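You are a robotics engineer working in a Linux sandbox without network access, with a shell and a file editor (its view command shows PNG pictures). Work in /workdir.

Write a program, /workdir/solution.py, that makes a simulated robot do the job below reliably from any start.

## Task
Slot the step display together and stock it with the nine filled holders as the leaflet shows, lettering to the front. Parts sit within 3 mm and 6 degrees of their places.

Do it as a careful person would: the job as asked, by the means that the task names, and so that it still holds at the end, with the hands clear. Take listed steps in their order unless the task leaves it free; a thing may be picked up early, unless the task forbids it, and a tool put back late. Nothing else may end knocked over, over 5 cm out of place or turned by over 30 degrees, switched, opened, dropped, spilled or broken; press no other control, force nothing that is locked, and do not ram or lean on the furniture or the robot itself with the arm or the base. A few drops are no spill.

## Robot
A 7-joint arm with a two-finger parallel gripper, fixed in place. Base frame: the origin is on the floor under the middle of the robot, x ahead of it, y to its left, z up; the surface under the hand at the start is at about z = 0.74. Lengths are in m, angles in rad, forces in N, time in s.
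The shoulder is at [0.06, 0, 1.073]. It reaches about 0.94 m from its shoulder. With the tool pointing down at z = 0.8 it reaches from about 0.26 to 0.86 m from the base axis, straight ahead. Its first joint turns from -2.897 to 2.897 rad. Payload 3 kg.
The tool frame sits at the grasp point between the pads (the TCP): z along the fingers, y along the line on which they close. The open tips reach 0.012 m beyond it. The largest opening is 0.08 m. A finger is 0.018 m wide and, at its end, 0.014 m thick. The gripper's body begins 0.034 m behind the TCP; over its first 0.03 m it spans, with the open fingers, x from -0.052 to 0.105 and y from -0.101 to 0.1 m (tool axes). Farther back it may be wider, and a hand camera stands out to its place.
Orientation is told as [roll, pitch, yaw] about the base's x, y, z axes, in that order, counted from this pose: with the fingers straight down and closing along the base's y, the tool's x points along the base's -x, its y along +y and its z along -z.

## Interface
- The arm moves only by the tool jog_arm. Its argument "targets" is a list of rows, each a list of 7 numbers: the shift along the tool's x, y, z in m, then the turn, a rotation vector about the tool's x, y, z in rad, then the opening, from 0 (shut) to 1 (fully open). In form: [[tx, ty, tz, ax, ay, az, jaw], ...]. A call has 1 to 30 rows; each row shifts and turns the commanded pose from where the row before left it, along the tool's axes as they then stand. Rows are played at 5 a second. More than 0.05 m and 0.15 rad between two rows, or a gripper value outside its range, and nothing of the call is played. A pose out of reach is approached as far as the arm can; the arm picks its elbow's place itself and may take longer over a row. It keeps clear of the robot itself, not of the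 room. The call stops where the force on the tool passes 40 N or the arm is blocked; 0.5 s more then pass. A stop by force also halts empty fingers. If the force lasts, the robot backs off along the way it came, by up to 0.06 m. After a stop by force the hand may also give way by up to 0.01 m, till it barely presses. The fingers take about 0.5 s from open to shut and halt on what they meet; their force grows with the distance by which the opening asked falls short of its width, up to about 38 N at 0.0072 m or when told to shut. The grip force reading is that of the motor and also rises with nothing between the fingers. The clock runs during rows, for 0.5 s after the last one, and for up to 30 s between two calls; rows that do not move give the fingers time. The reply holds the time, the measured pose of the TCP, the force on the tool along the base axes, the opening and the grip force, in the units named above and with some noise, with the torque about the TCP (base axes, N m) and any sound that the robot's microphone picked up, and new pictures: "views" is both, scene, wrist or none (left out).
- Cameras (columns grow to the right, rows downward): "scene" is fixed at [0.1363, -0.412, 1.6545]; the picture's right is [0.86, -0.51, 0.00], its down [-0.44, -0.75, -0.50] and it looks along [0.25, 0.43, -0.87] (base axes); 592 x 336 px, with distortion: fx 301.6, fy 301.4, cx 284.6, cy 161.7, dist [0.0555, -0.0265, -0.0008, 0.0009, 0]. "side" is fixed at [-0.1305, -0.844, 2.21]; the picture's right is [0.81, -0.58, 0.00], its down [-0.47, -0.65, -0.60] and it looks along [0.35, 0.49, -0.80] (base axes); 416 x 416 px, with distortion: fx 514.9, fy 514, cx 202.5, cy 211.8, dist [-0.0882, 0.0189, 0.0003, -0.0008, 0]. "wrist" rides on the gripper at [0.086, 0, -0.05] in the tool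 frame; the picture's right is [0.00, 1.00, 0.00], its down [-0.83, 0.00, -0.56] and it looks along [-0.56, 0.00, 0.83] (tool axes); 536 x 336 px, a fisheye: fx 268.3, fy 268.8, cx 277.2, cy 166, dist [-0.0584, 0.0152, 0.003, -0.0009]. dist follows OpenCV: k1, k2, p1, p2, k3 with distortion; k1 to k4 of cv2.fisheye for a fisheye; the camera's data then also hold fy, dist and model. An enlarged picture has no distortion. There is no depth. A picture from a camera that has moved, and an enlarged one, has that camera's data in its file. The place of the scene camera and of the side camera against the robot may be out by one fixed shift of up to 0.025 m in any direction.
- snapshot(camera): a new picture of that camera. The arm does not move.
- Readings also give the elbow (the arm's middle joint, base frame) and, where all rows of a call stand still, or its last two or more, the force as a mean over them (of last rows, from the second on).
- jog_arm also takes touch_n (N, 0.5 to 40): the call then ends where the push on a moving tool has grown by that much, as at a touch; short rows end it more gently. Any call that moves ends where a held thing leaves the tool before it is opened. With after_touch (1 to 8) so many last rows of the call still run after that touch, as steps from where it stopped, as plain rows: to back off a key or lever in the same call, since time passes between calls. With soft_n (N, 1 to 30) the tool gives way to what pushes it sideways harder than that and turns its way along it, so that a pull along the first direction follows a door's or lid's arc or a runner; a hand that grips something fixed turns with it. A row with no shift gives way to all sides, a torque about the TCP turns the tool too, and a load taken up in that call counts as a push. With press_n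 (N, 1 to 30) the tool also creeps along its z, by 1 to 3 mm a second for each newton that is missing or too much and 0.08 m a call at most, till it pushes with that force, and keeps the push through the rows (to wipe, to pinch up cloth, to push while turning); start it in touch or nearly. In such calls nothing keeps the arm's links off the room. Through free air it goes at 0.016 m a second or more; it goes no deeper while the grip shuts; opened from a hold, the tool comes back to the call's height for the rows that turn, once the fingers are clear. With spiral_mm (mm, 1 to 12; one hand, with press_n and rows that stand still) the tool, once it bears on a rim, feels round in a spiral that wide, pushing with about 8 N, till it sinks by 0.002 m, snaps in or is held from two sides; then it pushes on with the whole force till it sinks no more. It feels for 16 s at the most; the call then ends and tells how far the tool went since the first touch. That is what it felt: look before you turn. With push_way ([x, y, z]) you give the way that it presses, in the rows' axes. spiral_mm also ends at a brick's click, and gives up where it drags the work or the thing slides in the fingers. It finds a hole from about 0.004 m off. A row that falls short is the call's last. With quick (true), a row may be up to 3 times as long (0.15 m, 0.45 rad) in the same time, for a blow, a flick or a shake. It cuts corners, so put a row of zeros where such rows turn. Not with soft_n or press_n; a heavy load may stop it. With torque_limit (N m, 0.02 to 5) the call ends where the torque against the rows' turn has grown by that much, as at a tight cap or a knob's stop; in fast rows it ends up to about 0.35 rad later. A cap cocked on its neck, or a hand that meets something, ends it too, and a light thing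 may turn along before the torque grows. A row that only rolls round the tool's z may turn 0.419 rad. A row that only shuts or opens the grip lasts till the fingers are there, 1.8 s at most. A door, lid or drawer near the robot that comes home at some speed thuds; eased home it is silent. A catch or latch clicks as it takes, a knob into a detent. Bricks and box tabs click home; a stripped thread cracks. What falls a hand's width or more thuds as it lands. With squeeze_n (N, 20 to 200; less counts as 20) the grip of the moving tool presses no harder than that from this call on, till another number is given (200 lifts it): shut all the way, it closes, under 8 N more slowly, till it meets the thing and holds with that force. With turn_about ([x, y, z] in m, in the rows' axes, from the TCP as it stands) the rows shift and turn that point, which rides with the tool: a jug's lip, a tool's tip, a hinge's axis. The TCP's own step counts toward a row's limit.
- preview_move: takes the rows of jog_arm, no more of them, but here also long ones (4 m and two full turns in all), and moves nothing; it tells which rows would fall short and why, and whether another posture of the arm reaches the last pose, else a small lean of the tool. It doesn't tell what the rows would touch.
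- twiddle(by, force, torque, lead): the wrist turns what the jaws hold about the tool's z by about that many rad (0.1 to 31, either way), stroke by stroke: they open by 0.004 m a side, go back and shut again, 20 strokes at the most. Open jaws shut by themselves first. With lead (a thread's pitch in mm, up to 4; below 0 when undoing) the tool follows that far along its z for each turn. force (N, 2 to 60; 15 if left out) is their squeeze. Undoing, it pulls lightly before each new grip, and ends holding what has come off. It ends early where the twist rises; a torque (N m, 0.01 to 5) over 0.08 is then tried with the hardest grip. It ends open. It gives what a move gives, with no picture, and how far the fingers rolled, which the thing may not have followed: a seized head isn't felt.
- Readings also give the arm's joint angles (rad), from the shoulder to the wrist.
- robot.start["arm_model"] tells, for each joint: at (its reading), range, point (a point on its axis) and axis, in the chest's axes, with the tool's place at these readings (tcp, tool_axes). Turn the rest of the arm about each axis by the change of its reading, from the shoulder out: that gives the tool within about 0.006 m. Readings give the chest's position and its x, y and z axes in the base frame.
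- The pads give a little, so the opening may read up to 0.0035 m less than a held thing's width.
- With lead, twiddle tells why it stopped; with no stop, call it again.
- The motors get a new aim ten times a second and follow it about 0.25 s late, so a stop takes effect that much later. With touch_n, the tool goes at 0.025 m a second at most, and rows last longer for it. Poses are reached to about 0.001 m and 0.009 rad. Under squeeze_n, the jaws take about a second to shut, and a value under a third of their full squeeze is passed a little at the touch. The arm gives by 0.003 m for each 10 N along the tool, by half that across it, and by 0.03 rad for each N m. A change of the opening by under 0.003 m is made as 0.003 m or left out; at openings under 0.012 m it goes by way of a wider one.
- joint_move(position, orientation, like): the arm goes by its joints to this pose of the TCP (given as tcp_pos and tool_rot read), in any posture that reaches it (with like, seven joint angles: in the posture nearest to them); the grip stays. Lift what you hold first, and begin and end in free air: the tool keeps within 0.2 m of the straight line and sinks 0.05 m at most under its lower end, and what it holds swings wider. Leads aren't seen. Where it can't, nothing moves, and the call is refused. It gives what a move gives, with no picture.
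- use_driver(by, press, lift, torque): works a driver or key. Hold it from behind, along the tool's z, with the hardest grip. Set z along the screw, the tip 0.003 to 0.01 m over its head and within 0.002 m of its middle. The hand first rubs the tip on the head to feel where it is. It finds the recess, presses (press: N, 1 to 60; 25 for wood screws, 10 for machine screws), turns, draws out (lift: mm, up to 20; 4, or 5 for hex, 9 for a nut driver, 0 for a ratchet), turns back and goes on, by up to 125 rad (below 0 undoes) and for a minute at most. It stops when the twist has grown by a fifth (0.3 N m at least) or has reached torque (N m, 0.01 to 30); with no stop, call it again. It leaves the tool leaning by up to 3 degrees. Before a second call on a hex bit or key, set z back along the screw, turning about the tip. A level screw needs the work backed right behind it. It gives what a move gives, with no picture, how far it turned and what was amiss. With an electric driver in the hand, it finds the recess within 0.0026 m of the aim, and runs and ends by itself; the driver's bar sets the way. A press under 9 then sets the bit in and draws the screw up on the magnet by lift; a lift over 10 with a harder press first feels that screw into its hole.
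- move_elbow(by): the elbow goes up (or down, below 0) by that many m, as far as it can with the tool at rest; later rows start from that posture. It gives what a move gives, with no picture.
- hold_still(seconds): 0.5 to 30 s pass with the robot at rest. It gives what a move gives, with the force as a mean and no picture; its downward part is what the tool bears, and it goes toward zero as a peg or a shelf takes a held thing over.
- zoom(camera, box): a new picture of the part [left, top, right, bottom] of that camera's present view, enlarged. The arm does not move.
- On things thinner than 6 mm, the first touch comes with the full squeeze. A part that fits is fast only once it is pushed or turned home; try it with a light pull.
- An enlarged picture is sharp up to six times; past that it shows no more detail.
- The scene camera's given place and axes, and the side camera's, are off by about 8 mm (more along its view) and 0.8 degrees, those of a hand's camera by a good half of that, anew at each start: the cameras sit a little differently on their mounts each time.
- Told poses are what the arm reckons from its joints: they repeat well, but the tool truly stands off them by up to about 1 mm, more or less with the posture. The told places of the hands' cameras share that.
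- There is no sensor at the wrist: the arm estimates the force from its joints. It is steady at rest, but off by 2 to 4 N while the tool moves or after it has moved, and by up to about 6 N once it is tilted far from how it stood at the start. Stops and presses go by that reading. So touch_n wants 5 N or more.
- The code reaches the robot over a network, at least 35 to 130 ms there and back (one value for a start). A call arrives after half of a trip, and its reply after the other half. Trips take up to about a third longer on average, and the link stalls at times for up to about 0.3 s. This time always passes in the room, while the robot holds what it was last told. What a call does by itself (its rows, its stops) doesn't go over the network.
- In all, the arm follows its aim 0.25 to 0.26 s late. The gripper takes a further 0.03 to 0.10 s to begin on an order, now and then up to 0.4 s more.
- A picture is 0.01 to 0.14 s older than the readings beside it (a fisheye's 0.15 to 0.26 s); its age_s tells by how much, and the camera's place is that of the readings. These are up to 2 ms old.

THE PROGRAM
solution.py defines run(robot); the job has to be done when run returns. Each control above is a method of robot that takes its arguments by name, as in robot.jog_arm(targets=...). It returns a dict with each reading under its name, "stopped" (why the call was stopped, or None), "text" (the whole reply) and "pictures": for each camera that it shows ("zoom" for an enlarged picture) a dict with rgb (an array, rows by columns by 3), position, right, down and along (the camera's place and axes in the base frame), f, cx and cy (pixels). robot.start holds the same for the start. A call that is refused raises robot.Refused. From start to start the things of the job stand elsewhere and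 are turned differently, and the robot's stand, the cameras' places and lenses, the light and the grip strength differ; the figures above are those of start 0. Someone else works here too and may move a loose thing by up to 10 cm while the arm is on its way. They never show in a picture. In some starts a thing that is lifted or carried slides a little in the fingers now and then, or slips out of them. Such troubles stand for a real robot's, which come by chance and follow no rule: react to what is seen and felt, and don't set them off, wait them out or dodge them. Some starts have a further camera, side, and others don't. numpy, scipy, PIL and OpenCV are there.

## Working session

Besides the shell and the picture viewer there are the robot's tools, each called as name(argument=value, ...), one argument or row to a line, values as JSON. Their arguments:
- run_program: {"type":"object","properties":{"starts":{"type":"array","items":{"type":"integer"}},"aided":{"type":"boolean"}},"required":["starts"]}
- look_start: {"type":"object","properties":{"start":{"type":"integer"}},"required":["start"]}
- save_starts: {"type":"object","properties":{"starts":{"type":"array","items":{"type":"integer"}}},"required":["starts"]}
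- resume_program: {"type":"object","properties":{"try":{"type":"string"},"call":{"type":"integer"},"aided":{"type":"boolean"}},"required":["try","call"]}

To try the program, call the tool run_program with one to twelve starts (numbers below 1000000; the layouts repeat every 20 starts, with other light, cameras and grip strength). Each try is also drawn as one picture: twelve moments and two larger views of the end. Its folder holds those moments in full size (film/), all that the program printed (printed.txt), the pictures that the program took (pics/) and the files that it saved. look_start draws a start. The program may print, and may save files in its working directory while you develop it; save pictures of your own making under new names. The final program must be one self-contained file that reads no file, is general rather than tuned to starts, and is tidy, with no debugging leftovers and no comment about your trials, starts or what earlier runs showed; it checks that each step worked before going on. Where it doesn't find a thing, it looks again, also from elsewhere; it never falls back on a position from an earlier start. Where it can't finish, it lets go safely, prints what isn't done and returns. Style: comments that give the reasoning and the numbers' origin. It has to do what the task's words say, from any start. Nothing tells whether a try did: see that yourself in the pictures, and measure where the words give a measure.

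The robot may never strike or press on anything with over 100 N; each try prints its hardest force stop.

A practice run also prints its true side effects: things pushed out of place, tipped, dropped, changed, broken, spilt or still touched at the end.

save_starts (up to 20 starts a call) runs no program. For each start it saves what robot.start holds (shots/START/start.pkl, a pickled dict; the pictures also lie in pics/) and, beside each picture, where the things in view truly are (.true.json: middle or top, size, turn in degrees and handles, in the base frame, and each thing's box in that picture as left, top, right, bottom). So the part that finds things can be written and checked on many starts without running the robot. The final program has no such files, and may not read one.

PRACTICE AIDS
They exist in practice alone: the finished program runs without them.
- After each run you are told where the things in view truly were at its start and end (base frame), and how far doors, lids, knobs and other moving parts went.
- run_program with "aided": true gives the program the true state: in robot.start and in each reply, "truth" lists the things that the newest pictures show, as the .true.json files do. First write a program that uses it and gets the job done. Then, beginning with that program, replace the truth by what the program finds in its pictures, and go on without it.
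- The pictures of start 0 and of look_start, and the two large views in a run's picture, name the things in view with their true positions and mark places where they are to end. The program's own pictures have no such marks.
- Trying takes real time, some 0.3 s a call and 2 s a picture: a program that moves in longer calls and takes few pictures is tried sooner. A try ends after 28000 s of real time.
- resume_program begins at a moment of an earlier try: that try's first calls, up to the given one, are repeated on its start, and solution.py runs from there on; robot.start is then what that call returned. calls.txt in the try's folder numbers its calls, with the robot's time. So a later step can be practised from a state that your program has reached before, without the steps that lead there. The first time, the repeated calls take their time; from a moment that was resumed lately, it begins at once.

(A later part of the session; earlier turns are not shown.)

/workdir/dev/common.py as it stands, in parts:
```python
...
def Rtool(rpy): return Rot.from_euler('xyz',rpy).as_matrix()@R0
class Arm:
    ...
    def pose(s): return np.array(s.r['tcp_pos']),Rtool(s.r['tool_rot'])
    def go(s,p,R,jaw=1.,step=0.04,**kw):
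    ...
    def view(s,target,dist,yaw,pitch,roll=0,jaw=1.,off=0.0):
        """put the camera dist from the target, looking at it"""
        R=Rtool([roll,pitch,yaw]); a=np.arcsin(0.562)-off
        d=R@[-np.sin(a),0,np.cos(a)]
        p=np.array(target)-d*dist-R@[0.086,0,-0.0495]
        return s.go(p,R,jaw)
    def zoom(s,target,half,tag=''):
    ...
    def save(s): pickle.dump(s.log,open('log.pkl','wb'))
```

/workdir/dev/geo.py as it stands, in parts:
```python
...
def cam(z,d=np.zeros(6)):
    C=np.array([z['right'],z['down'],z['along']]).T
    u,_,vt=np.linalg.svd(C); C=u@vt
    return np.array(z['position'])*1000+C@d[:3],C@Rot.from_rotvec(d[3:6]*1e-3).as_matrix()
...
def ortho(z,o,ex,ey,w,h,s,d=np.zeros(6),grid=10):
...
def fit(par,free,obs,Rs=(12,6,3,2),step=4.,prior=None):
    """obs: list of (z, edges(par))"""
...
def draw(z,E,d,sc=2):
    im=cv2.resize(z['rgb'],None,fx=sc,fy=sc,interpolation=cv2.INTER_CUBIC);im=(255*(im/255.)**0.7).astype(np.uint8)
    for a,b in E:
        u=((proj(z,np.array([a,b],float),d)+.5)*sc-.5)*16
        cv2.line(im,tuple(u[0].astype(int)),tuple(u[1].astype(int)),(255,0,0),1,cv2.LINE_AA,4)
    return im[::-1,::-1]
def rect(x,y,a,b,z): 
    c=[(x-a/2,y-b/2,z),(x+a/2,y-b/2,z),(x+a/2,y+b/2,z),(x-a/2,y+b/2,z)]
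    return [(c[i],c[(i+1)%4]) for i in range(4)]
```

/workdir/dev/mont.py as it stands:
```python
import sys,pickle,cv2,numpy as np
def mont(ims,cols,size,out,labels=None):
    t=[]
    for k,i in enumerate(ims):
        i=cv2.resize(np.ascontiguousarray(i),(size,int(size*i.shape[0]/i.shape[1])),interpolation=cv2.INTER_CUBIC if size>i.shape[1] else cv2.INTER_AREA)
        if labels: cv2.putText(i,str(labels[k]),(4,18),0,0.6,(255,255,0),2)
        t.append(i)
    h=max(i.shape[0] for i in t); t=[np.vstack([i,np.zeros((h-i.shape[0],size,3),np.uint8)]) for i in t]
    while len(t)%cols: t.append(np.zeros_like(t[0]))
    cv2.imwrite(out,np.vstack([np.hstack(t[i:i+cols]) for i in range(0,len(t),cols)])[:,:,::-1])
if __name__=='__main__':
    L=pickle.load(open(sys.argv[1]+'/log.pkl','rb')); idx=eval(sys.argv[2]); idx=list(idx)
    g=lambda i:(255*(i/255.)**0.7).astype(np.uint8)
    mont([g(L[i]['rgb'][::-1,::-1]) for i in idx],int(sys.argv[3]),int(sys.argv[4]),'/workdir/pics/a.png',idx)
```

```bash
cd /workdir && python3 -c "
import pickle,numpy as np
np.set_printoptions(suppress=True,linewidth=200)
L=pickle.load(open('runs/006_start3/log.pkl','rb'))
for tag,ax in (('ax5',5),('ax3',3),('ax1',1),('ax0',0)):
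    l=[x for x in L if x[0]==tag]
    c=np.array([np.r_[x[1],x[2]] for x in l])*1e3;m=np.array([np.r_[x[3],x[4]] for x in l])*1e3
    print(tag);print(np.round(c[:,ax],1));print(m[:,ax]); print('others ptp',np.ptp(m,axis=0))
for x in L:
    if x[0] in('go','back'): print(np.round(x[1]*1e3,1),np.round(x[2]*1e3,1),np.array(x[3])*1e3,np.array(x[4])*1e3,x[5],x[6])
"
```

```text
ax5
[  0.  -2.  -4.  -6.  -8. -10. -12. -14. -16. -18. -20. -22. -24. -26. -28. -30. -28. -26. -24. -22. -20. -18. -16. -14. -12. -10.  -8.  -6.  -4.  -2.  -0.   2.]
[  2.   2.  -7.  -7.  -7.  -7.  -7. -16. -16. -16. -16. -25. -25. -25. -25. -25. -25. -25. -25. -25. -25. -16. -16. -16. -16. -16.  -7.  -7.  -7.  -7.   2.   2.]
others ptp [ 0.   0.1  0.1  0.   0.  27. ]
ax3
[ -2.  -4.  -6.  -8. -10. -12. -14. -16. -18. -20. -22. -24. -26. -28. -30. -32. -30. -28. -26. -24. -22. -20. -18. -16. -14. -12. -10.  -8.  -6.  -4.  -2.  -0.]
[  0.   0.   0.  -9.  -9.  -9.  -9.  -9. -18. -18. -18. -18. -26. -26. -26. -26. -26. -26. -26. -26. -26. -26. -17. -17. -17. -17.  -9.  -9.  -9.  -9.  -9.   0.]
others ptp [ 0.1  0.5  0.3 26.   0.   2. ]
ax1
[57.2 57.5 57.8 58.1 58.4 58.7 59.  59.3 59.6 59.9 60.2 60.5 60.8 61.1 61.4 61.7 61.4 61.1 60.8 60.5 60.2 59.9 59.6 59.3 59.  58.7 58.4 58.1 57.8 57.5 57.2 56.9]
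[57.1 57.1 57.1 57.8 58.1 58.1 58.1 59.6 59.6 59.6 59.6 60.4 60.4 60.4 60.4 61.8 61.8 60.5 60.5 60.5 60.5 59.8 59.8 59.8 58.4 58.4 58.4 58.4 57.7 57.  57.  57. ]
others ptp [1.3 4.8 0.5 0.  2.  0. ]
ax0
[548.2 547.9 547.6 547.3 547.  546.7 546.4 546.1 545.8 545.5 545.2 544.9 544.6 544.3 544.  543.7 544.  544.3 544.6 544.9 545.2 545.5 545.8 546.1 546.4 546.7 547.  547.3 547.6 547.9 548.2 548.5]
[548.4 548.4 547.7 547.7 546.9 546.9 546.  545.9 545.9 545.5 545.5 544.9 544.8 544.8 544.8 543.4 543.3 544.4 544.4 544.4 545.2 545.2 545.2 546.1 546.1 546.1 546.1 547.5 547.5 547.5 547.5 549.2]
others ptp [5.9 0.9 0.5 0.  0.  0. ]
[548.5  56.9 885.5] [0. 0. 2.] [548.4  56.7 885.4] [0. 0. 2.] [0.342, 0.155, -0.222, 2.428, 0.063, 0.564, 0.068] [0.8, 0.3, 0.9]
[548.5  56.9 885.5] [-0.  0.  2.] [548.2  56.4 885.5] [ 0. -2.  2.] [0.339, 0.154, -0.216, 2.429, 0.061, 0.564, 0.07] [0.8, 0.0, 0.0]
[548.5  56.9 885.5] [-0.  0.  2.] [548.1  56.2 885.2] [-2. -4.  3.] [0.335, 0.154, -0.215, 2.431, 0.056, 0.559, 0.073] [0.6, 0.5, 1.1]
[548.5  56.9 885.5] [0. 0. 2.] [549.   56.5 886. ] [-2. -2.  3.] [0.332, 0.154, -0.211, 2.426, 0.058, 0.564, 0.072] [1.9, 0.9, 0.2]
[548.5  56.9 885.5] [0. 0. 2.] [548.  57. 886.] [-2.  0.  2.] [0.332, 0.152, -0.209, 2.428, 0.056, 0.565, 0.073] [0.9, -0.3, 0.2]
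[548.5  56.9 885.5] [0. 0. 2.] [548.1  56.8 885.4] [-2.  0.  2.] [0.33, 0.154, -0.208, 2.428, 0.058, 0.564, 0.073] [-0.3, -0.3, 0.2]
[548.5  56.9 885.5] [0. 0. 2.] [548.7  56.4 885.9] [-2.  0.  2.] [0.326, 0.154, -0.206, 2.428, 0.056, 0.565, 0.073] [1.1, 0.1, 0.7]
[548.5  56.9 885.5] [0. 0. 2.] [548.5  56.8 885.8] [ 4. -5.  3.] [0.323, 0.152, -0.202, 2.431, 0.061, 0.559, 0.068] [1.6, -0.6, 1.2]
[548.5  56.9 885.5] [0. 0. 2.] [548.5  56.7 886. ] [1. 0. 2.] [0.321, 0.152, -0.201, 2.428, 0.059, 0.565, 0.07] [0.0, -0.5, 0.2]
[548.5  56.9 885.5] [0. 0. 2.] [548.3  56.  885.6] [ 3. -2.  2.] [0.316, 0.152, -0.197, 2.429, 0.061, 0.56, 0.068] [-0.2, 0.5, 0.2]
[548.5  56.9 885.5] [0. 0. 2.] [548.2  56.7 885.5] [ 0. -2.  5.] [0.316, 0.152, -0.195, 2.429, 0.054, 0.564, 0.073] [1.5, -0.2, 0.3]
[548.5  56.9 885.5] [0. 0. 2.] [548.5  56.2 885.9] [0. 0. 5.] [0.312, 0.152, -0.194, 2.428, 0.056, 0.565, 0.068] [1.2, -0.5, 0.2]
[548.5  56.9 885.5] [0. 0. 2.] [548.7  56.1 885.6] [0. 0. 5.] [0.311, 0.154, -0.19, 2.426, 0.056, 0.565, 0.07] [1.4, 0.6, 0.1]
```

```bash
cd /workdir && cat dev/common.py > solution.py; cat >> solution.py <<'E'
def run(robot):
    a=Arm(robot)
    def hs(t=1.): a.r=robot.hold_still(seconds=t)
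    try:
        a.go([0.42,0.0,1.05],Rtool([0,0,0]))
        H=[0.427,-0.146,0.81]
        for yaw,pitch,d in ((0.087,-0.25,0.26),(-0.8,-0.4,0.26),(-1.48,-0.8,0.28),(-1.48,0.55,0.24),(0.087,0.55,0.24),(0.087,1.0,0.3)):
            a.view(H,d,yaw,pitch,off=0.2); hs(); a.zoom(H,65,'holder'); a.zoom([0.44,-0.146,0.845],45,'holder')
        a.go([0.5,0.2,1.05],Rtool([0,0,-1.57]))
        P=[0.627,0.366,0.77]
        a.view(P,0.27,-1.57,-0.5,off=0.2); hs(); a.zoom(P,30,'panel end'); a.zoom([0.627,0.3,0.81],60,'panel end')
        P=[0.627,0.296,0.797]
        a.view(P,0.30,0,-0.6,off=0.2); hs(); a.zoom(P,90,'panel')
        for dy in (-0.055,0,0.055): a.zoom([0.627,0.296+dy,0.805-dy*0.55],32,'panel')
        a.view(P,0.24,0,0.4,off=0.2); hs(); a.zoom(P,110,'panel')
        S=[0.48,0.302,0.76]
        a.view(S,0.16,0,0.0,off=0.2); hs(); a.zoom(S,60,'shelf'); a.zoom([0.48,0.395,0.76],40,'shelf'); a.zoom([0.48,0.209,0.76],40,'shelf')
        a.view([0.48,0.395,0.76],0.16,0,0.4,off=0.2); hs(); a.zoom([0.48,0.395,0.76],30,'shelf'); a.zoom([0.48,0.36,0.76],60,'shelf')
        a.go([0.5,0.1,0.95],Rtool([0,0,0]))
        a.view([0.594,0.127,0.758],0.18,0,0.0,off=0.2); hs(); a.zoom([0.66,0.127,0.758],30,'slot');a.zoom([0.53,0.127,0.758],30,'slot')
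        a.go([0.5,0.1,1.0],Rtool([0,0,0]))
        p,R=a.pose()
        for jaw in (1.,0.5,0.15,0.):
            a.go(p,R,jaw); hs(); a.zoom(p,160 if jaw>.6 else 90 if jaw>.2 else 50,'fingers')
        robot.zoom(camera='scene',box=[100,0,400,170])
        a.go([0.5,0.1,1.0],Rtool([0,0,-0.85])); robot.zoom(camera='scene',box=[100,0,400,170])
        a.go([0.5,0.1,1.0],Rtool([0,0,0.85])); robot.zoom(camera='scene',box=[100,0,400,170])
    finally: a.save()
E
```

```text
(no output)
```

run_program(
  starts=[3],
  aided=true,
)

```text
start 3: the program ran to its end; ended at 72 s after 71 calls; force stops 0; side effects: none; picture: runs/007_start3/film.png
truly, at the start (base frame, m): stepped side panel middle [0.627, 0.296, 0.797], turned -180.0 degrees; stepped side panel middle [0.672, 0.296, 0.797], turned -180.0 degrees; name board middle [0.392, 0.034, 0.759], turned -90.0 degrees; pocket shelf middle [0.4, 0.302, 0.758], turned -90.0 degrees; filled gift holder middle [0.527, -0.228, 0.804], turned -92.0 degrees; filled gift holder middle [0.427, -0.146, 0.804], turned -85.0 degrees; filled gift holder middle [0.627, -0.31, 0.804], turned -78.0 degrees; notched rail middle [0.428, 0.034, 0.759], turned -90.0 degrees; pocket shelf middle [0.48, 0.302, 0.758], turned -90.0 degrees; filled gift holder middle [0.444, -0.311, 0.804], turned 140.0 degrees; filled gift holder middle [0.62, -0.14, 0.804], turned 78.0 degrees; filled gift holder middle [0.442, -0.211, 0.804], turned -91.0 degrees; notched rail middle [0.464, 0.034, 0.759], turned -90.0 degrees; pocket shelf middle [0.56, 0.302, 0.758], turned -90.0 degrees; filled gift holder middle [0.527, -0.31, 0.804], turned -100.0 degrees; filled gift holder middle [0.627, -0.228, 0.804], turned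 -93.0 degrees
truly, at the end (base frame, m): stepped side panel middle [0.627, 0.296, 0.797], turned -180.0 degrees; stepped side panel middle [0.672, 0.296, 0.797], turned -180.0 degrees; name board middle [0.392, 0.034, 0.759], turned -90.0 degrees; pocket shelf middle [0.4, 0.302, 0.758], turned -90.0 degrees; filled gift holder middle [0.527, -0.228, 0.804], turned -92.0 degrees; filled gift holder middle [0.427, -0.146, 0.804], turned -85.0 degrees; filled gift holder middle [0.627, -0.31, 0.804], turned -78.0 degrees; notched rail middle [0.428, 0.034, 0.759], turned -90.0 degrees; pocket shelf middle [0.48, 0.302, 0.758], turned -90.0 degrees; filled gift holder middle [0.444, -0.311, 0.804], turned 140.0 degrees; filled gift holder middle [0.62, -0.14, 0.804], turned 78.0 degrees; filled gift holder middle [0.442, -0.211, 0.804], turned -91.0 degrees; notched rail middle [0.464, 0.034, 0.759], turned -90.0 degrees; pocket shelf middle [0.56, 0.302, 0.758], turned -90.0 degrees; filled gift holder middle [0.527, -0.31, 0.804], turned -100.0 degrees; filled gift holder middle [0.627, -0.228, 0.804], turned -93.0 degrees
mrad [17.   1.8 -1.9] F [3.2, 0.1, 0.5] gap 0.0799 0.0 None t 32.8
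zoom 12 panel end [253, 76, 313, 136] 1999.5 221.8 733.0
zoom 13 panel end [222, 112, 342, 232] 1145.7 245.5 240.0
go [0.474  0.296  0.9676] err mm [ 0.5 -0.6 -0. ] mrad [ 0. -6.  7.] F [-1.3, 1.5, -1.5] gap 0.0799 0.1 None t 37.5
zoom 14 panel [186, 21, 366, 201] 668.6 271.7 437.6
zoom 15 panel [192, 110, 256, 174] 1999.5 684.0 457.9
zoom 16 panel [244, 85, 308, 149] 1999.5 276.9 645.5
zoom 17 panel [291, 64, 355, 128] 1951.7 -94.4 814.2
go [0.6877 0.296  0.9579] err mm [ 0.4 -0.8 -1.3] mrad [-3.7  1.  -0.4] F [3.1, -0.3, 0.3] gap 0.0799 0.1 None t 41.6
zoom 18 panel [166, 2, 386, 222] 509.3 271.3 409.5
go [0.5042 0.302  0.8581] err mm [-0.1 -1.1  0.7] mrad [ 4. -3.  2.] F [1.0, -0.3, 1.3] gap 0.0799 0.0 None t 45.0
zoom 19 shelf [219, 53, 339, 173] 1090.3 259.5 505.5
zoom 20 shelf [377, 79, 457, 159] 1133.4 -446.2 520.3
zoom 21 shelf [99, 78, 179, 158] 1142.0 977.1 526.6
go [0.5404 0.395  0.8409] err mm [ 0.1  0.9 -0.1] mrad [-1.8 -2.  -3.2] F [1.6, -0.8, 0.4] gap 0.0799 0.0 None t 47.8
zoom 22 shelf [245, 81, 305, 141] 1999.5 285.5 692.6
zoom 23 shelf [157, 52, 277, 172] 1013.2 536.3 509.4
go [0.5  0.1  0.95] err mm [-0.2  0.  -0.2] mrad [ 2.  4. -0.] F [-0.3, 1.2, 0.2] gap 0.0799 0.1 None t 51.6
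go [0.6104 0.127  0.8745] err mm [0.8 0.6 0.4] mrad [-6.  9.  0.] F [0.2, 1.1, 0.2] gap 0.0799 0.0 None t 52.9
zoom 24 slot [247, 159, 307, 219] 1999.5 269.3 92.9
zoom 25 slot [247, 0, 307, 60] 1706.5 269.5 1253.1
go [0.5 0.1 1. ] err mm [-0.7 -0.5 -0.4] mrad [  2. -10.   0.] F [0.6, -0.1, 0.4] gap 0.0799 0.0 None t 56.1
go [0.4993 0.0995 0.9996] err mm [-0.1 -0.2 -0.2] mrad [-2.  5. -0.] F [1.1, 0.7, -0.3] gap 0.0799 0.0 None t 56.9
zoom 26 fingers [117, 16, 437, 336] 308.8 268.3 244.5
go [0.4993 0.0995 0.9996] err mm [-0.1 -0.2 -0.2] mrad [-2.  3. -0.] F [1.1, 0.7, -0.2] gap 0.0401 0.0 None t 59.2
zoom 27 fingers [187, 156, 367, 336] 632.3 268.4 27.3
go [0.4993 0.0995 0.9996] err mm [0.  0.1 0.4] mrad [ 5.  -2.   0.1] F [1.0, 0.4, 0.5] gap 0.012 0.1 None t 62.0
zoom 28 fingers [226, 234, 326, 334] 1080.3 273.8 -280.4
go [0.4993 0.0995 0.9996] err mm [0.1 0.1 0.4] mrad [ 5.  -2.   0.1] F [1.1, 0.4, 0.6] gap 0.0 26.6 None t 64.9
zoom 29 fingers [226, 234, 326, 334] 1080.3 273.8 -280.4
go [0.5 0.1 1. ] err mm [ 0.5  0.2 -0.1] mrad [-9.1  1.3 -5. ] F [0.2, 0.6, 0.6] gap 0.0799 0.0 None t 68.5
go [0.5 0.1 1. ] err mm [-0.1  0.4 -0.8] mrad [2.8 0.2 4. ] F [-0.5, 0.1, 0.8] gap 0.0799 0.1 None t 71.7
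```

```bash
cd /workdir && cat > /tmp/t.py <<'E'
import sys,glob; sys.path.insert(0,'dev')
from geo import *
from mont import mont
from common import Rtool
L=pickle.load(open('runs/007_start3/log.pkl','rb'))
L0=pickle.load(open('runs/005_start3/log.pkl','rb'))
A=np.array([np.r_[Rtool(z['rot']).T@(cam(z)[0]-np.array(z['tcp'])*1000),(Rtool(z['rot']).T@cam(z)[1]).ravel()] for z in L+L0]); print(np.round(A.mean(0),4),np.round(A.std(0),4))
d=np.array([2.82,.15,-10.47,2.49,2.27,.28])
a=np.radians(5);ex=np.array([np.cos(a),np.sin(a),0]);ey=np.array([-np.sin(a),np.cos(a),0]);ez=np.array([0,0,1.]);c=np.array([427,-146,745.])
g=lambda i:(255*(i/255.)**0.7).astype(np.uint8)
ims=[ortho(L[0],c-17*ex+60*ez,-ey,ez,128,128,5,d),ortho(L[1],c+17*ex+100*ez,-ey,ez,64,64,10,d,5),ortho(L[4],c+25.4*ey+60*ez,-ex,ez,128,128,5,d),ortho(L[9],c+83*ez,-ey,ex,64,64,10,d,5),g(L[12]['rgb'][::-1,::-1]),g(L[19]['rgb'][::-1,::-1])]
mont(ims,3,640,'pics/a.png')
f=sorted(glob.glob('runs/007_start3/pics/*zoom.png'))[-3:]
mont([g(L[i]['rgb'][::-1,::-1]) for i in (10,20,24,28,29)]+[cv2.imread(x)[:,:336,::-1] for x in f],4,450,'pics/b.png')
E
python3 /tmp/t.py
```

```text
[ 8.58181e+01 -2.68800e-01 -4.96620e+01 -1.50000e-03 -8.27100e-01
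 -5.62100e-01  1.00000e+00 -1.00000e-03 -1.20000e-03  4.00000e-04
 -5.62100e-01  8.27100e-01] [0.4152 0.3276 0.2932 0.0005 0.0005 0.0007 0.     0.0007 0.0008 0.001
 0.0007 0.0005]
```

View /workdir/pics/a.png

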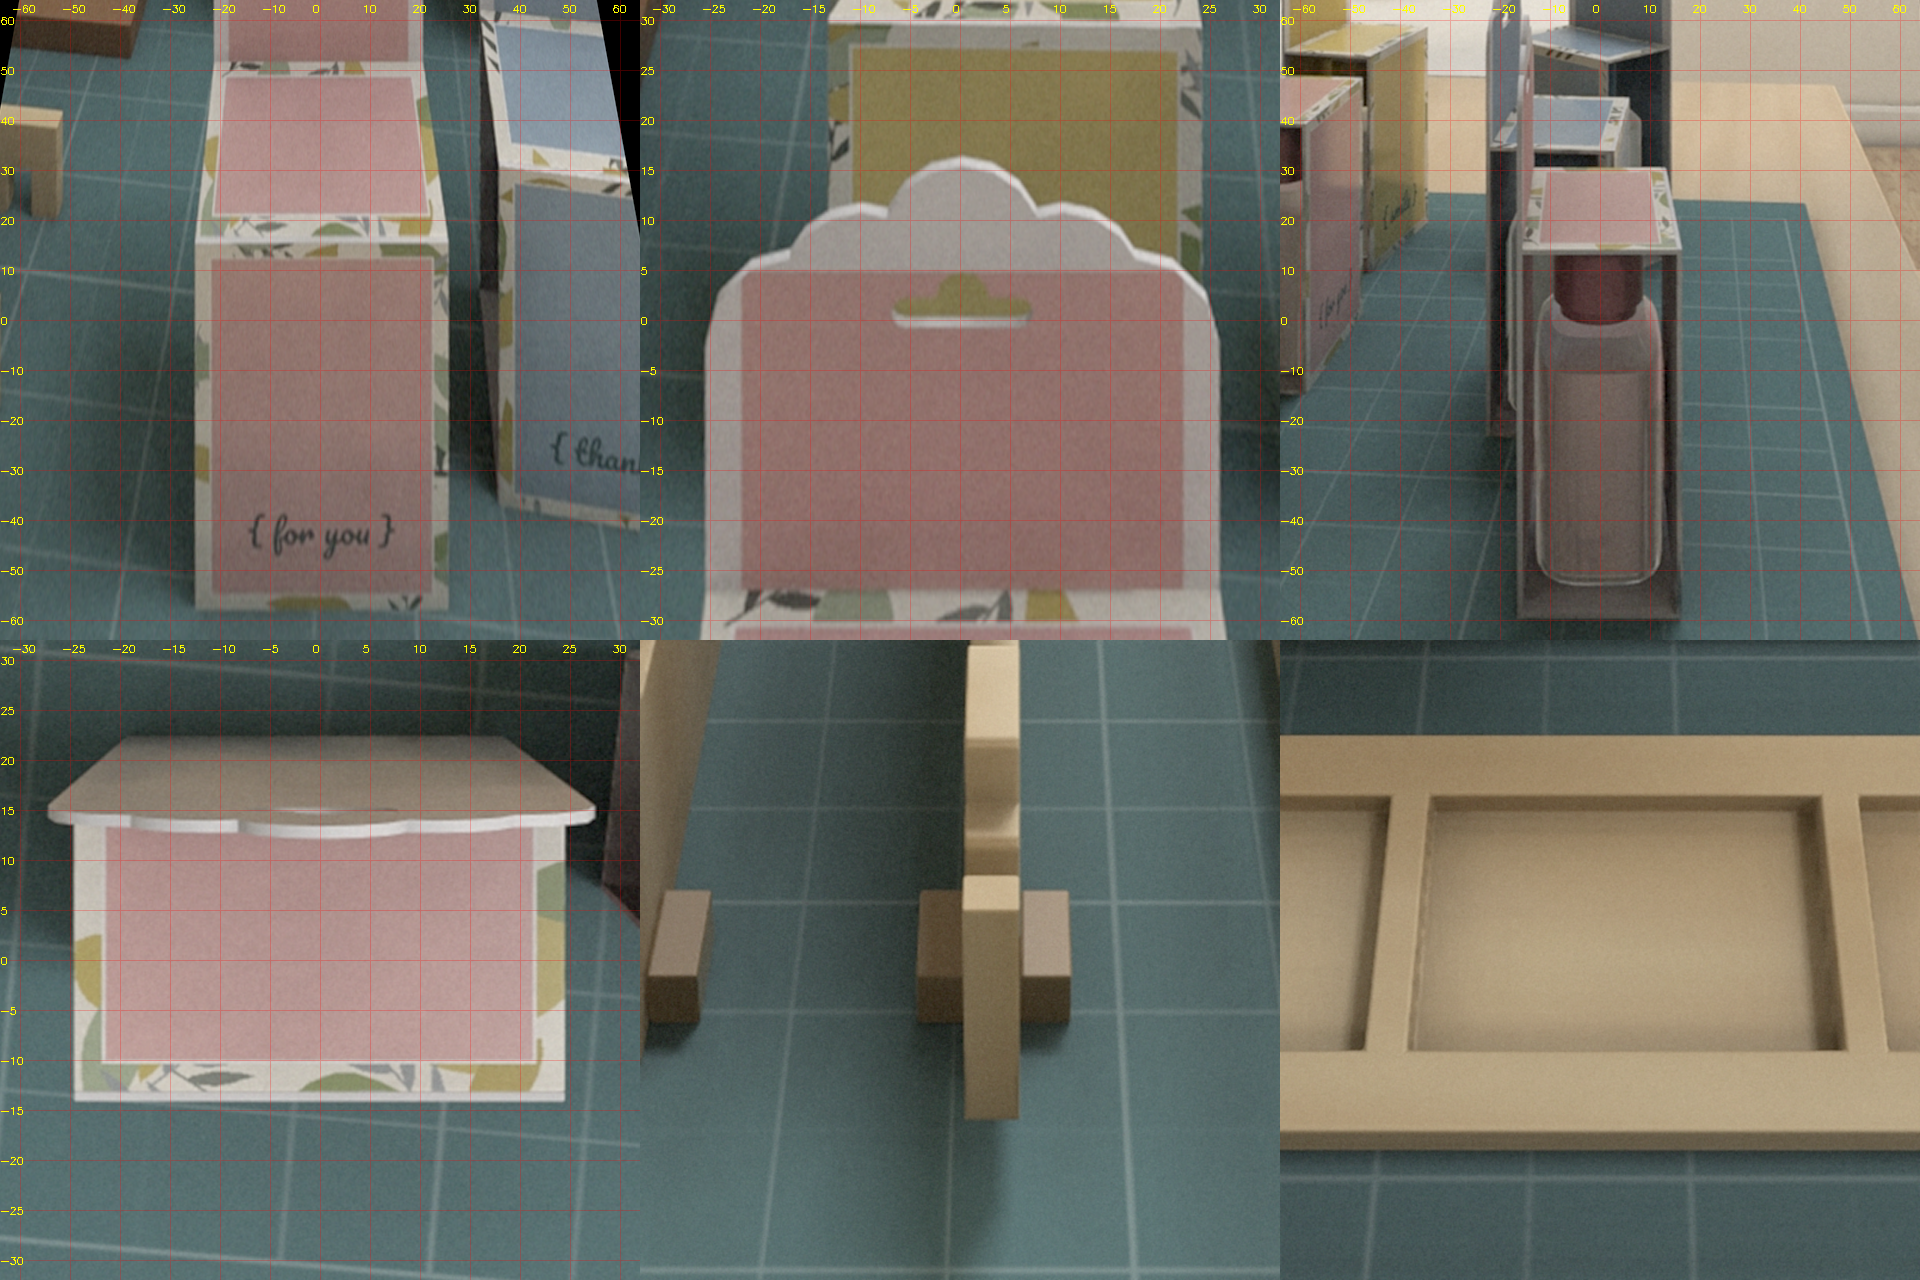

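View /workdir/pics/b.png

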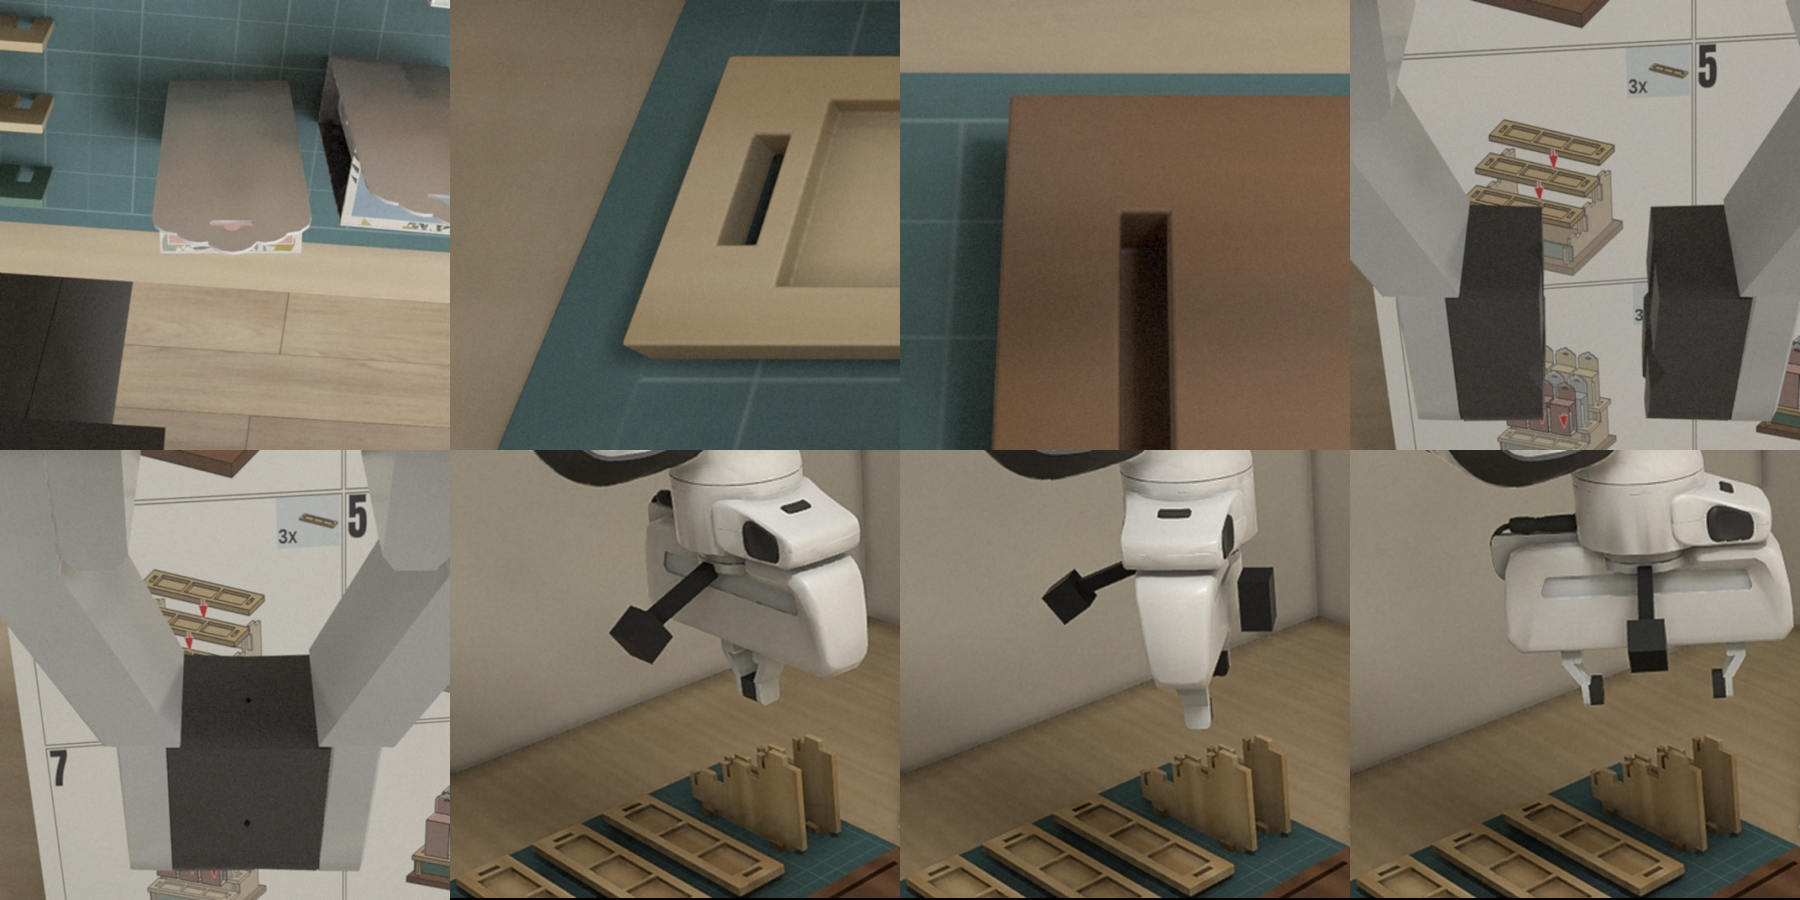

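```bash
cd /workdir && cat > /tmp/t.py <<'E'
import sys,glob; sys.path.insert(0,'dev')
from geo import *
from mont import mont
from common import Rtool
np.set_printoptions(suppress=True,linewidth=200,precision=2)
L=pickle.load(open('runs/007_start3/log.pkl','rb'))
L0=pickle.load(open('runs/005_start3/log.pkl','rb'))
for LL in (L,L0):
    A=np.vstack([np.c_[Rtool(z['rot']),np.eye(3)] for z in LL]);b=np.concatenate([cam(z)[0]-np.array(z['tcp'])*1000 for z in LL])
    x=np.linalg.lstsq(A,b)[0];print(x,(A@x-b).reshape(-1,3).std(0))
    C0=np.array([[0,1,0],[-.8271,0,-.5621],[-.5621,0,.8271]]).T
    A=np.vstack([np.c_[Rtool(z['rot']),np.eye(3)] for z in LL]);b=np.concatenate([Rot.from_matrix(cam(z)[1]@(Rtool(z['rot'])@C0).T).as_rotvec()*1e3 for z in LL])
    x=np.linalg.lstsq(A,b)[0];print(x,(A@x-b).reshape(-1,3).std(0))
d=dict(zip([f'd{i}' for i in range(6)],[2.82,.15,-10.47,2.49,2.27,.28]))
def place(E,p):
    R=Rot.from_euler('z',p['yaw'],degrees=True).as_matrix();o=np.array([p['x'],p['y'],p['z']])
    return [(o+R@a,o+R@b) for a,b in E]
def top(p): return [e for i,e in enumerate(rect(0,0,p['D'],p['W'],p['H'])) if i!=1]
def head(p):
    x=p['D']/2-p['t']
    return [((x,s*p['W']/2,p['H']+2),(x,s*p['W']/2,95)) for s in(-1,1)]+[((x,s*p['w']/2,p['H']+2),(x,s*p['w']/2,p['hh'])) for s in(-1,1)]+[((x,-p['w']/2,p['hh']),(x,p['w']/2,p['hh'])),((x,-p['w']/2,p['H']),(x,p['w']/2,p['H']))]
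def front(p):
    x=-p['D']/2
    return [((x,s*p['W']/2,0),(x,s*p['W']/2,p['H'])) for s in(-1,1)]+[((x,-p['W']/2,0),(x,p['W']/2,0))]+[((x,s*p['w']/2,p['f0']),(x,s*p['w']/2,p['f1'])) for s in(-1,1)]+[((x,-p['w']/2,p[k]),(x,p['w']/2,p[k])) for k in('f0','f1')]
def side(p):
    y=p['W']/2
    return [((s*p['D']/2,y,0),(s*p['D']/2,y,p['H'])) for s in(-1,1)]+[((-p['D']/2,y,0),(p['D']/2,y,0))]
def patch(p): return rect(p['po'],0,p['pd'],p['pw'],p['H'])
f1=lambda p:place(top(p)+head(p)+front(p)+patch(p),p); f2=lambda p:place(top(p)+head(p)+front(p)+side(p)+patch(p),p); f3=lambda p:place(top(p)+side(p)+patch(p),p); f4=lambda p:place(top(p)+patch(p),p)
par=dict(d,x=427,y=-146.2,z=745.5,yaw=5,D=33,W=51,H=74,t=.8,w=44.5,hh=105,f0=3,f1=70,po=0,pd=25,pw=43)
obs=[(L[0],f1),(L[1],f1),(L[2],f2),(L[3],f2),(L[4],f3),(L[5],f3),(L[7],f4),(L[9],f4)]
par=fit(par,['x','y','z','yaw','H'],obs,Rs=(5,4))
par=fit(par,[k for k in par if k not in d],obs,Rs=(4,3,2),step=2)
dd=np.array(list(d.values()))
ims=[draw(z,f(par),dd) for z,f in (obs[2],obs[6])]
def shelf(p):
    E=rect(0,0,p['A'],p['B'],0)
    for s in (-1,1): E+=rect(0,s*p['ss'],p['sl'],p['sw'],0)
    for s in (-1,0,1): E+=rect(p['po'],s*p['pp'],p['pa'],p['pb'],0)
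    return place(E,p)
par=dict(d,x=480,y=301.7,z=762,yaw=0,A=54,B=212,ss=93,sl=20.6,sw=6.6,po=0,pp=58,pa=35,pb=52.6)
obs=[(L[i],shelf) for i in (19,20,21,22,23)]+[(L0[i],shelf) for i in (13,14,15,16)]
par=fit(par,[k for k in par if k not in d],obs,Rs=(4,3,2),step=2)
ims.append(ortho(L[19],(par['x']+par['pa']/2,302-20,par['z']),(0,-1,0),(0,0,1),24,24,25,dd,2))
def panel(p):
    E=[];x=-3
    for i in (-1,0,1):
        y=-i*p['P'];h=p['h']+i*p['r']
        E+=rect(0,y,p['T'],p['tl']-2,h+p['th'])[::2][:0]+[((s*p['T']/2,y-8,h+p['th']),(s*p['T']/2,y+8,h+p['th'])) for s in(-1,1)]
        E+=[((x,y+s*p['tl']/2,h+4),(x,y+s*p['tl']/2,h+7)) for s in(-1,1)]
        E+=[((x,y-12,h),(x,y-26,h))]
        E+=[((x,y+p['no']+s*p['nw']/2,h-2),(x,y+p['no']+s*p['nw']/2,h-12)) for s in(-1,1)]
        E+=[((x,y+p['no']-1.5,h-p['nd']),(x,y+p['no']+1.5,h-p['nd']))]
        E+=[((x,y+28,h-2),(x,y+28,h-22))]
    E+=[((x,-84,10),(x,-84,90)),((x,-35,0),(x,35,0))]+[((x,s*72,p['sh']),(x,s*83,p['sh'])) for s in(-1,1)]+[((x,s*p['bl']/2,1.5),(x,s*p['bl']/2,7)) for s in(-1,1)]
    return place(E,p)
par=dict(d,x=627,y=295.7,z=745.2,yaw=0,P=56,h=66,r=28,T=6,tl=20,th=8.5,no=19,nw=4.7,nd=13,sh=8,bl=140)
obs=[(L[i],panel) for i in (14,15,16,17)]
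par=fit(par,['y','z'],obs,Rs=(6,4),step=1)
par=fit(par,[k for k in par if k not in d and k not in('x','yaw')],obs,Rs=(4,3,2),step=1)
ims.append(draw(L[14],panel(par),dd))
mont(ims,4,480,'pics/a.png')
E
python3 /tmp/t.py
```

```text
[ 86.21  -0.13 -50.43   0.45  -0.31  -0.89] [0.16 0.13 0.14]
[ 0.08 -0.41 -0.05 -0.57  0.58 -1.76] [0.65 0.48 0.61]
[ 86.08   0.01 -50.18   0.43  -0.48  -0.53] [0.12 0.14 0.18]
[-0.12 -0.11  0.   -0.83  0.35 -1.51] [0.64 0.56 0.54]
med [0.46, 0.7, 0.54, 0.71, 0.96, 1.0, 0.45, 1.89]
{'x': 427.39, 'y': -146.31, 'z': 745.75, 'yaw': 5.03, 'H': 73.42}
med [0.28, 0.26, 0.28, 0.3, 0.37, 0.84, 0.61, 1.19]
{'x': 427.31, 'y': -146.3, 'z': 745.31, 'yaw': 5.06, 'D': 32.79, 'W': 51.08, 'H': 73.89, 't': 0.77, 'w': 44.07, 'hh': 105.54, 'f0': 2.54, 'f1': 71.17, 'po': 0.04, 'pd': 24.83, 'pw': 45.21}
med [0.24, 0.91, 0.7, 0.28, 0.94, 0.2, 0.18, 0.08, 0.21]
{'x': 479.85, 'y': 301.54, 'z': 761.98, 'yaw': 0.04, 'A': 53.91, 'B': 211.87, 'ss': 92.87, 'sl': 20.58, 'sw': 6.82, 'po': -0.06, 'pp': 57.94, 'pa': 35.09, 'pb': 53.02}
med [0.35, 0.95, 0.38, 0.61]
{'y': 295.2, 'z': 744.77}
med [0.25, 0.24, 0.22, 0.15]
{'y': 295.2, 'z': 745.38, 'P': 55.89, 'h': 65.35, 'r': 28.04, 'T': 6.2, 'tl': 19.87, 'th': 8.54, 'no': 18.99, 'nw': 4.75, 'nd': 12.28, 'sh': 7.52, 'bl': 139.74}
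```

View /workdir/pics/a.png

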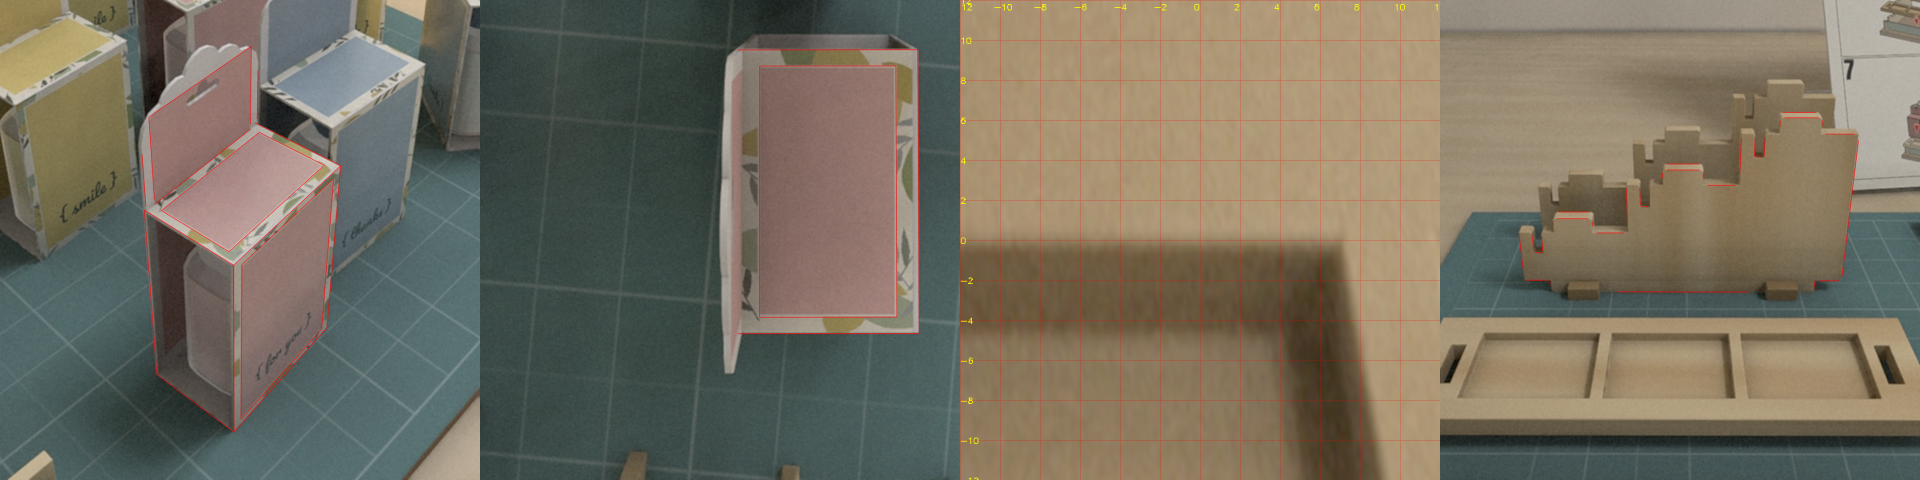

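```bash
cd /workdir && cat > dev/ik.py <<'E'
import numpy as np,pickle,json
from scipy.spatial.transform import Rotation as Rot
from scipy.optimize import least_squares
M=pickle.load(open('/workdir/shots/0/start.pkl','rb'))['arm_model']
def fk(q):
    R=np.eye(3);t=np.zeros(3)
    for a,p,d in zip(M['axis'],M['point'],q-np.array(M['at'])):
        r=Rot.from_rotvec(np.array(a)*d).as_matrix(); t=t+R@(p-r@p);R=R@r
    return (R@M['tcp']+t+[0,0,1.073])*1000,R@np.array(M['tool_axes']).T
def ik(p,R,yaw):
    az=np.arctan2(p[1],p[0]-60);lo,hi=np.array(M['range']).T
    q0=np.clip([az,.5,0,1.5,0,1.1,az-yaw],lo+.05,hi-.05)
    def f(q):
        a,b=fk(q);return np.r_[a-p,Rot.from_matrix(b@R.T).as_rotvec()*200,.05*q[2]]
    r=least_squares(f,q0,bounds=(lo+.02,hi-.02),max_nfev=60);return r.x,np.linalg.norm(r.fun[:6])
def kit(i):
    th=json.load(open(f'/workdir/shots/{i%20}/pics/000_side.true.json'))['things']+json.load(open(f'/workdir/shots/{i%20}/pics/000_scene.true.json'))['things']
    b=[t for t in th if t['name']=='name board'][0];a=np.radians(b['yaw']+90)
    R=Rot.from_euler('z',a).as_matrix();return np.array(b['centre'])*1000*[1,1,0]+R@[202,0,758],R,a
if __name__=='__main__':
  for i in (1,4,5,7,11,16,6):
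    o,K,a=kit(i);print('start',i)
    for name,P,yaws in (('p1',[33,206,76],(-90,90)),('p2',[78,206,76],(-90,90)),('L',[56,93,100],(0,180)),('R',[56,-93,100],(0,180)),('hold',[72,58,230],(-90,90)),('shelf',[-34,268,12],(0,))):
        s=name
        for y in yaws:
            s+=f' | {y}:'
            for t in (0,.15,.3,.45):
                yaw=a+np.radians(y);R=Rot.from_euler('xyz',[0,t if y<=0 else -t,yaw]).as_matrix()@np.diag([-1,1,-1])
                q,e=ik(o+K@P,R,yaw); s+=f' q4={q[3]:.2f},q3={q[2]:.1f}' if e<.3 else f' X{e:.0f}'
                if name in('hold','shelf'):break
        print('  ',s)
E
python3 dev/ik.py
```

```text
start 1
   p1 | -90: q4=0.97,q3=-0.1 q4=1.11,q3=0.1 q4=1.20,q3=0.1 q4=1.27,q3=0.2 | 90: q4=0.97,q3=-0.0 q4=1.11,q3=0.1 q4=1.21,q3=0.2 q4=1.27,q3=0.2
   p2 | -90: X12 X3 q4=0.75,q3=0.1 q4=0.90,q3=0.3 | 90: X12 X3 q4=0.76,q3=0.1 q4=0.90,q3=0.4
   L | 0: q4=1.22,q3=0.0 q4=0.94,q3=0.0 X7 X28 | 180: q4=1.22,q3=-0.1 q4=0.94,q3=0.0 X7 X28
   R | 0: q4=1.51,q3=0.0 q4=1.31,q3=-0.0 q4=1.05,q3=-0.0 X2 | 180: q4=1.51,q3=-0.0 q4=1.31,q3=-0.0 q4=1.05,q3=-0.0 X2
   hold | -90: q4=1.10,q3=-0.0 | 90: q4=1.10,q3=-0.1
   shelf | 0: q4=1.14,q3=0.0
start 4
   p1 | -90: q4=1.19,q3=0.0 q4=1.28,q3=0.0 q4=1.35,q3=0.2 q4=1.40,q3=0.3 | 90: q4=1.19,q3=-0.1 q4=1.28,q3=0.1 q4=1.35,q3=0.2 q4=1.40,q3=0.2
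   p2 | -90: q4=0.71,q3=-0.0 q4=0.91,q3=0.1 q4=1.02,q3=0.2 q4=1.09,q3=0.2 | 90: q4=0.71,q3=-0.1 q4=0.91,q3=0.1 q4=1.02,q3=0.1 q4=1.09,q3=0.3
   L | 0: q4=1.34,q3=0.0 q4=1.11,q3=0.0 q4=0.70,q3=0.1 X18 | 180: q4=1.34,q3=-0.1 q4=1.11,q3=0.0 q4=0.70,q3=0.0 X18
   R | 0: q4=1.54,q3=0.0 q4=1.35,q3=0.0 q4=1.09,q3=0.0 q4=0.57,q3=0.0 | 180: q4=1.54,q3=-0.0 q4=1.35,q3=0.0 q4=1.09,q3=0.0 q4=0.56,q3=0.0
   hold | -90: q4=1.22,q3=-0.0 | 90: q4=1.22,q3=-0.0
   shelf | 0: q4=1.35,q3=0.0
start 5
   p1 | -90: q4=1.33,q3=0.0 q4=1.40,q3=0.0 q4=1.45,q3=0.1 q4=1.48,q3=0.2 | 90: q4=1.33,q3=-0.1 q4=1.40,q3=0.0 q4=1.45,q3=0.1 q4=1.48,q3=0.1
   p2 | -90: q4=0.99,q3=0.0 q4=1.09,q3=0.1 q4=1.16,q3=0.2 q4=1.20,q3=0.2 | 90: q4=0.99,q3=-0.1 q4=1.09,q3=0.1 q4=1.16,q3=0.3 q4=1.21,q3=0.2
   L | 0: q4=1.42,q3=0.0 q4=1.21,q3=-0.0 q4=0.90,q3=0.0 X11 | 180: q4=1.42,q3=-0.1 q4=1.21,q3=-0.0 q4=0.89,q3=0.0 X11
   R | 0: q4=1.54,q3=0.0 q4=1.35,q3=0.0 q4=1.09,q3=0.0 q4=0.56,q3=0.0 | 180: q4=1.54,q3=-0.0 q4=1.34,q3=0.0 q4=1.09,q3=0.0 q4=0.55,q3=0.0
   hold | -90: q4=1.29,q3=-0.0 | 90: q4=1.29,q3=-0.1
   shelf | 0: q4=1.50,q3=0.0
start 7
   p1 | -90: q4=1.58,q3=-0.2 q4=1.66,q3=-0.0 q4=1.72,q3=0.1 q4=1.76,q3=0.2 | 90: q4=1.58,q3=-0.0 q4=1.66,q3=0.0 q4=1.72,q3=0.1 q4=1.76,q3=0.2
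   p2 | -90: q4=1.36,q3=-0.1 q4=1.45,q3=0.1 q4=1.52,q3=0.1 q4=1.57,q3=0.2 | 90: q4=1.36,q3=-0.0 q4=1.45,q3=0.0 q4=1.52,q3=0.1 q4=1.57,q3=0.2
   L | 0: q4=1.76,q3=0.0 q4=1.61,q3=0.0 q4=1.44,q3=0.0 q4=1.23,q3=0.0 | 180: q4=1.75,q3=0.1 q4=1.61,q3=0.0 q4=1.44,q3=0.0 q4=1.23,q3=0.0
   R | 0: q4=1.98,q3=0.0 q4=1.85,q3=0.0 q4=1.69,q3=0.0 q4=1.52,q3=0.0 | 180: q4=1.98,q3=0.1 q4=1.85,q3=0.0 q4=1.69,q3=0.0 q4=1.52,q3=0.0
   hold | -90: q4=1.69,q3=0.0 | 90: q4=1.69,q3=0.0
   shelf | 0: q4=1.63,q3=-0.0
start 11
   p1 | -90: q4=1.44,q3=0.0 q4=1.49,q3=0.0 q4=1.53,q3=0.1 q4=1.55,q3=0.2 | 90: q4=1.44,q3=-0.0 q4=1.49,q3=0.0 q4=1.53,q3=0.1 q4=1.55,q3=0.2
   p2 | -90: q4=1.15,q3=0.0 q4=1.21,q3=0.1 q4=1.26,q3=0.2 q4=1.29,q3=0.3 | 90: q4=1.15,q3=-0.0 q4=1.21,q3=0.0 q4=1.26,q3=0.2 q4=1.29,q3=0.2
   L | 0: q4=1.48,q3=0.0 q4=1.28,q3=-0.0 q4=1.00,q3=0.0 X5 | 180: q4=1.48,q3=-0.0 q4=1.28,q3=-0.0 q4=1.00,q3=0.0 X5
   R | 0: q4=1.52,q3=0.0 q4=1.33,q3=0.0 q4=1.07,q3=-0.1 X1 | 180: q4=1.52,q3=-0.0 q4=1.33,q3=0.0 q4=1.07,q3=-0.0 X1
   hold | -90: q4=1.34,q3=0.0 | 90: q4=1.34,q3=-0.0
   shelf | 0: q4=1.62,q3=-0.0
start 16
   p1 | -90: q4=1.55,q3=-0.0 q4=1.62,q3=0.1 q4=1.67,q3=0.1 q4=1.70,q3=0.2 | 90: q4=1.55,q3=-0.0 q4=1.62,q3=-0.0 q4=1.67,q3=0.1 q4=1.70,q3=0.2
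   p2 | -90: q4=1.31,q3=-0.0 q4=1.39,q3=0.0 q4=1.45,q3=0.1 q4=1.50,q3=0.2 | 90: q4=1.31,q3=-0.0 q4=1.39,q3=0.0 q4=1.45,q3=0.1 q4=1.50,q3=0.2
   L | 0: q4=1.69,q3=0.0 q4=1.53,q3=0.0 q4=1.34,q3=0.0 q4=1.09,q3=0.0 | 180: q4=1.69,q3=0.1 q4=1.53,q3=0.0 q4=1.34,q3=0.0 q4=1.09,q3=0.0
   R | 0: q4=1.86,q3=0.0 q4=1.71,q3=0.0 q4=1.55,q3=0.0 q4=1.34,q3=0.0 | 180: q4=1.86,q3=0.1 q4=1.71,q3=0.0 q4=1.54,q3=0.0 q4=1.34,q3=0.0
   hold | -90: q4=1.60,q3=0.0 | 90: q4=1.60,q3=0.0
   shelf | 0: q4=1.64,q3=-0.0
start 6
   p1 | -90: q4=1.91,q3=-0.1 q4=1.96,q3=-0.0 q4=2.01,q3=0.2 q4=2.03,q3=0.3 | 90: q4=1.91,q3=0.1 q4=1.97,q3=0.0 q4=2.00,q3=0.1 q4=2.03,q3=0.3
   p2 | -90: q4=1.74,q3=-0.1 q4=1.80,q3=0.0 q4=1.85,q3=0.2 q4=1.88,q3=0.3 | 90: q4=1.74,q3=0.0 q4=1.80,q3=0.0 q4=1.84,q3=0.1 q4=1.87,q3=0.2
   L | 0: q4=2.04,q3=0.0 q4=1.92,q3=0.0 q4=1.78,q3=0.0 q4=1.62,q3=0.0 | 180: q4=2.02,q3=0.5 q4=1.91,q3=0.0 q4=1.78,q3=0.0 q4=1.62,q3=0.0
   R | 0: q4=2.19,q3=0.1 q4=2.07,q3=0.0 q4=1.94,q3=0.0 q4=1.79,q3=0.0 | 180: q4=2.19,q3=0.3 q4=2.07,q3=0.1 q4=1.94,q3=0.0 q4=1.79,q3=0.0
   hold | -90: q4=1.97,q3=0.0 | 90: q4=1.97,q3=0.2
   shelf | 0: q4=1.95,q3=0.0
```

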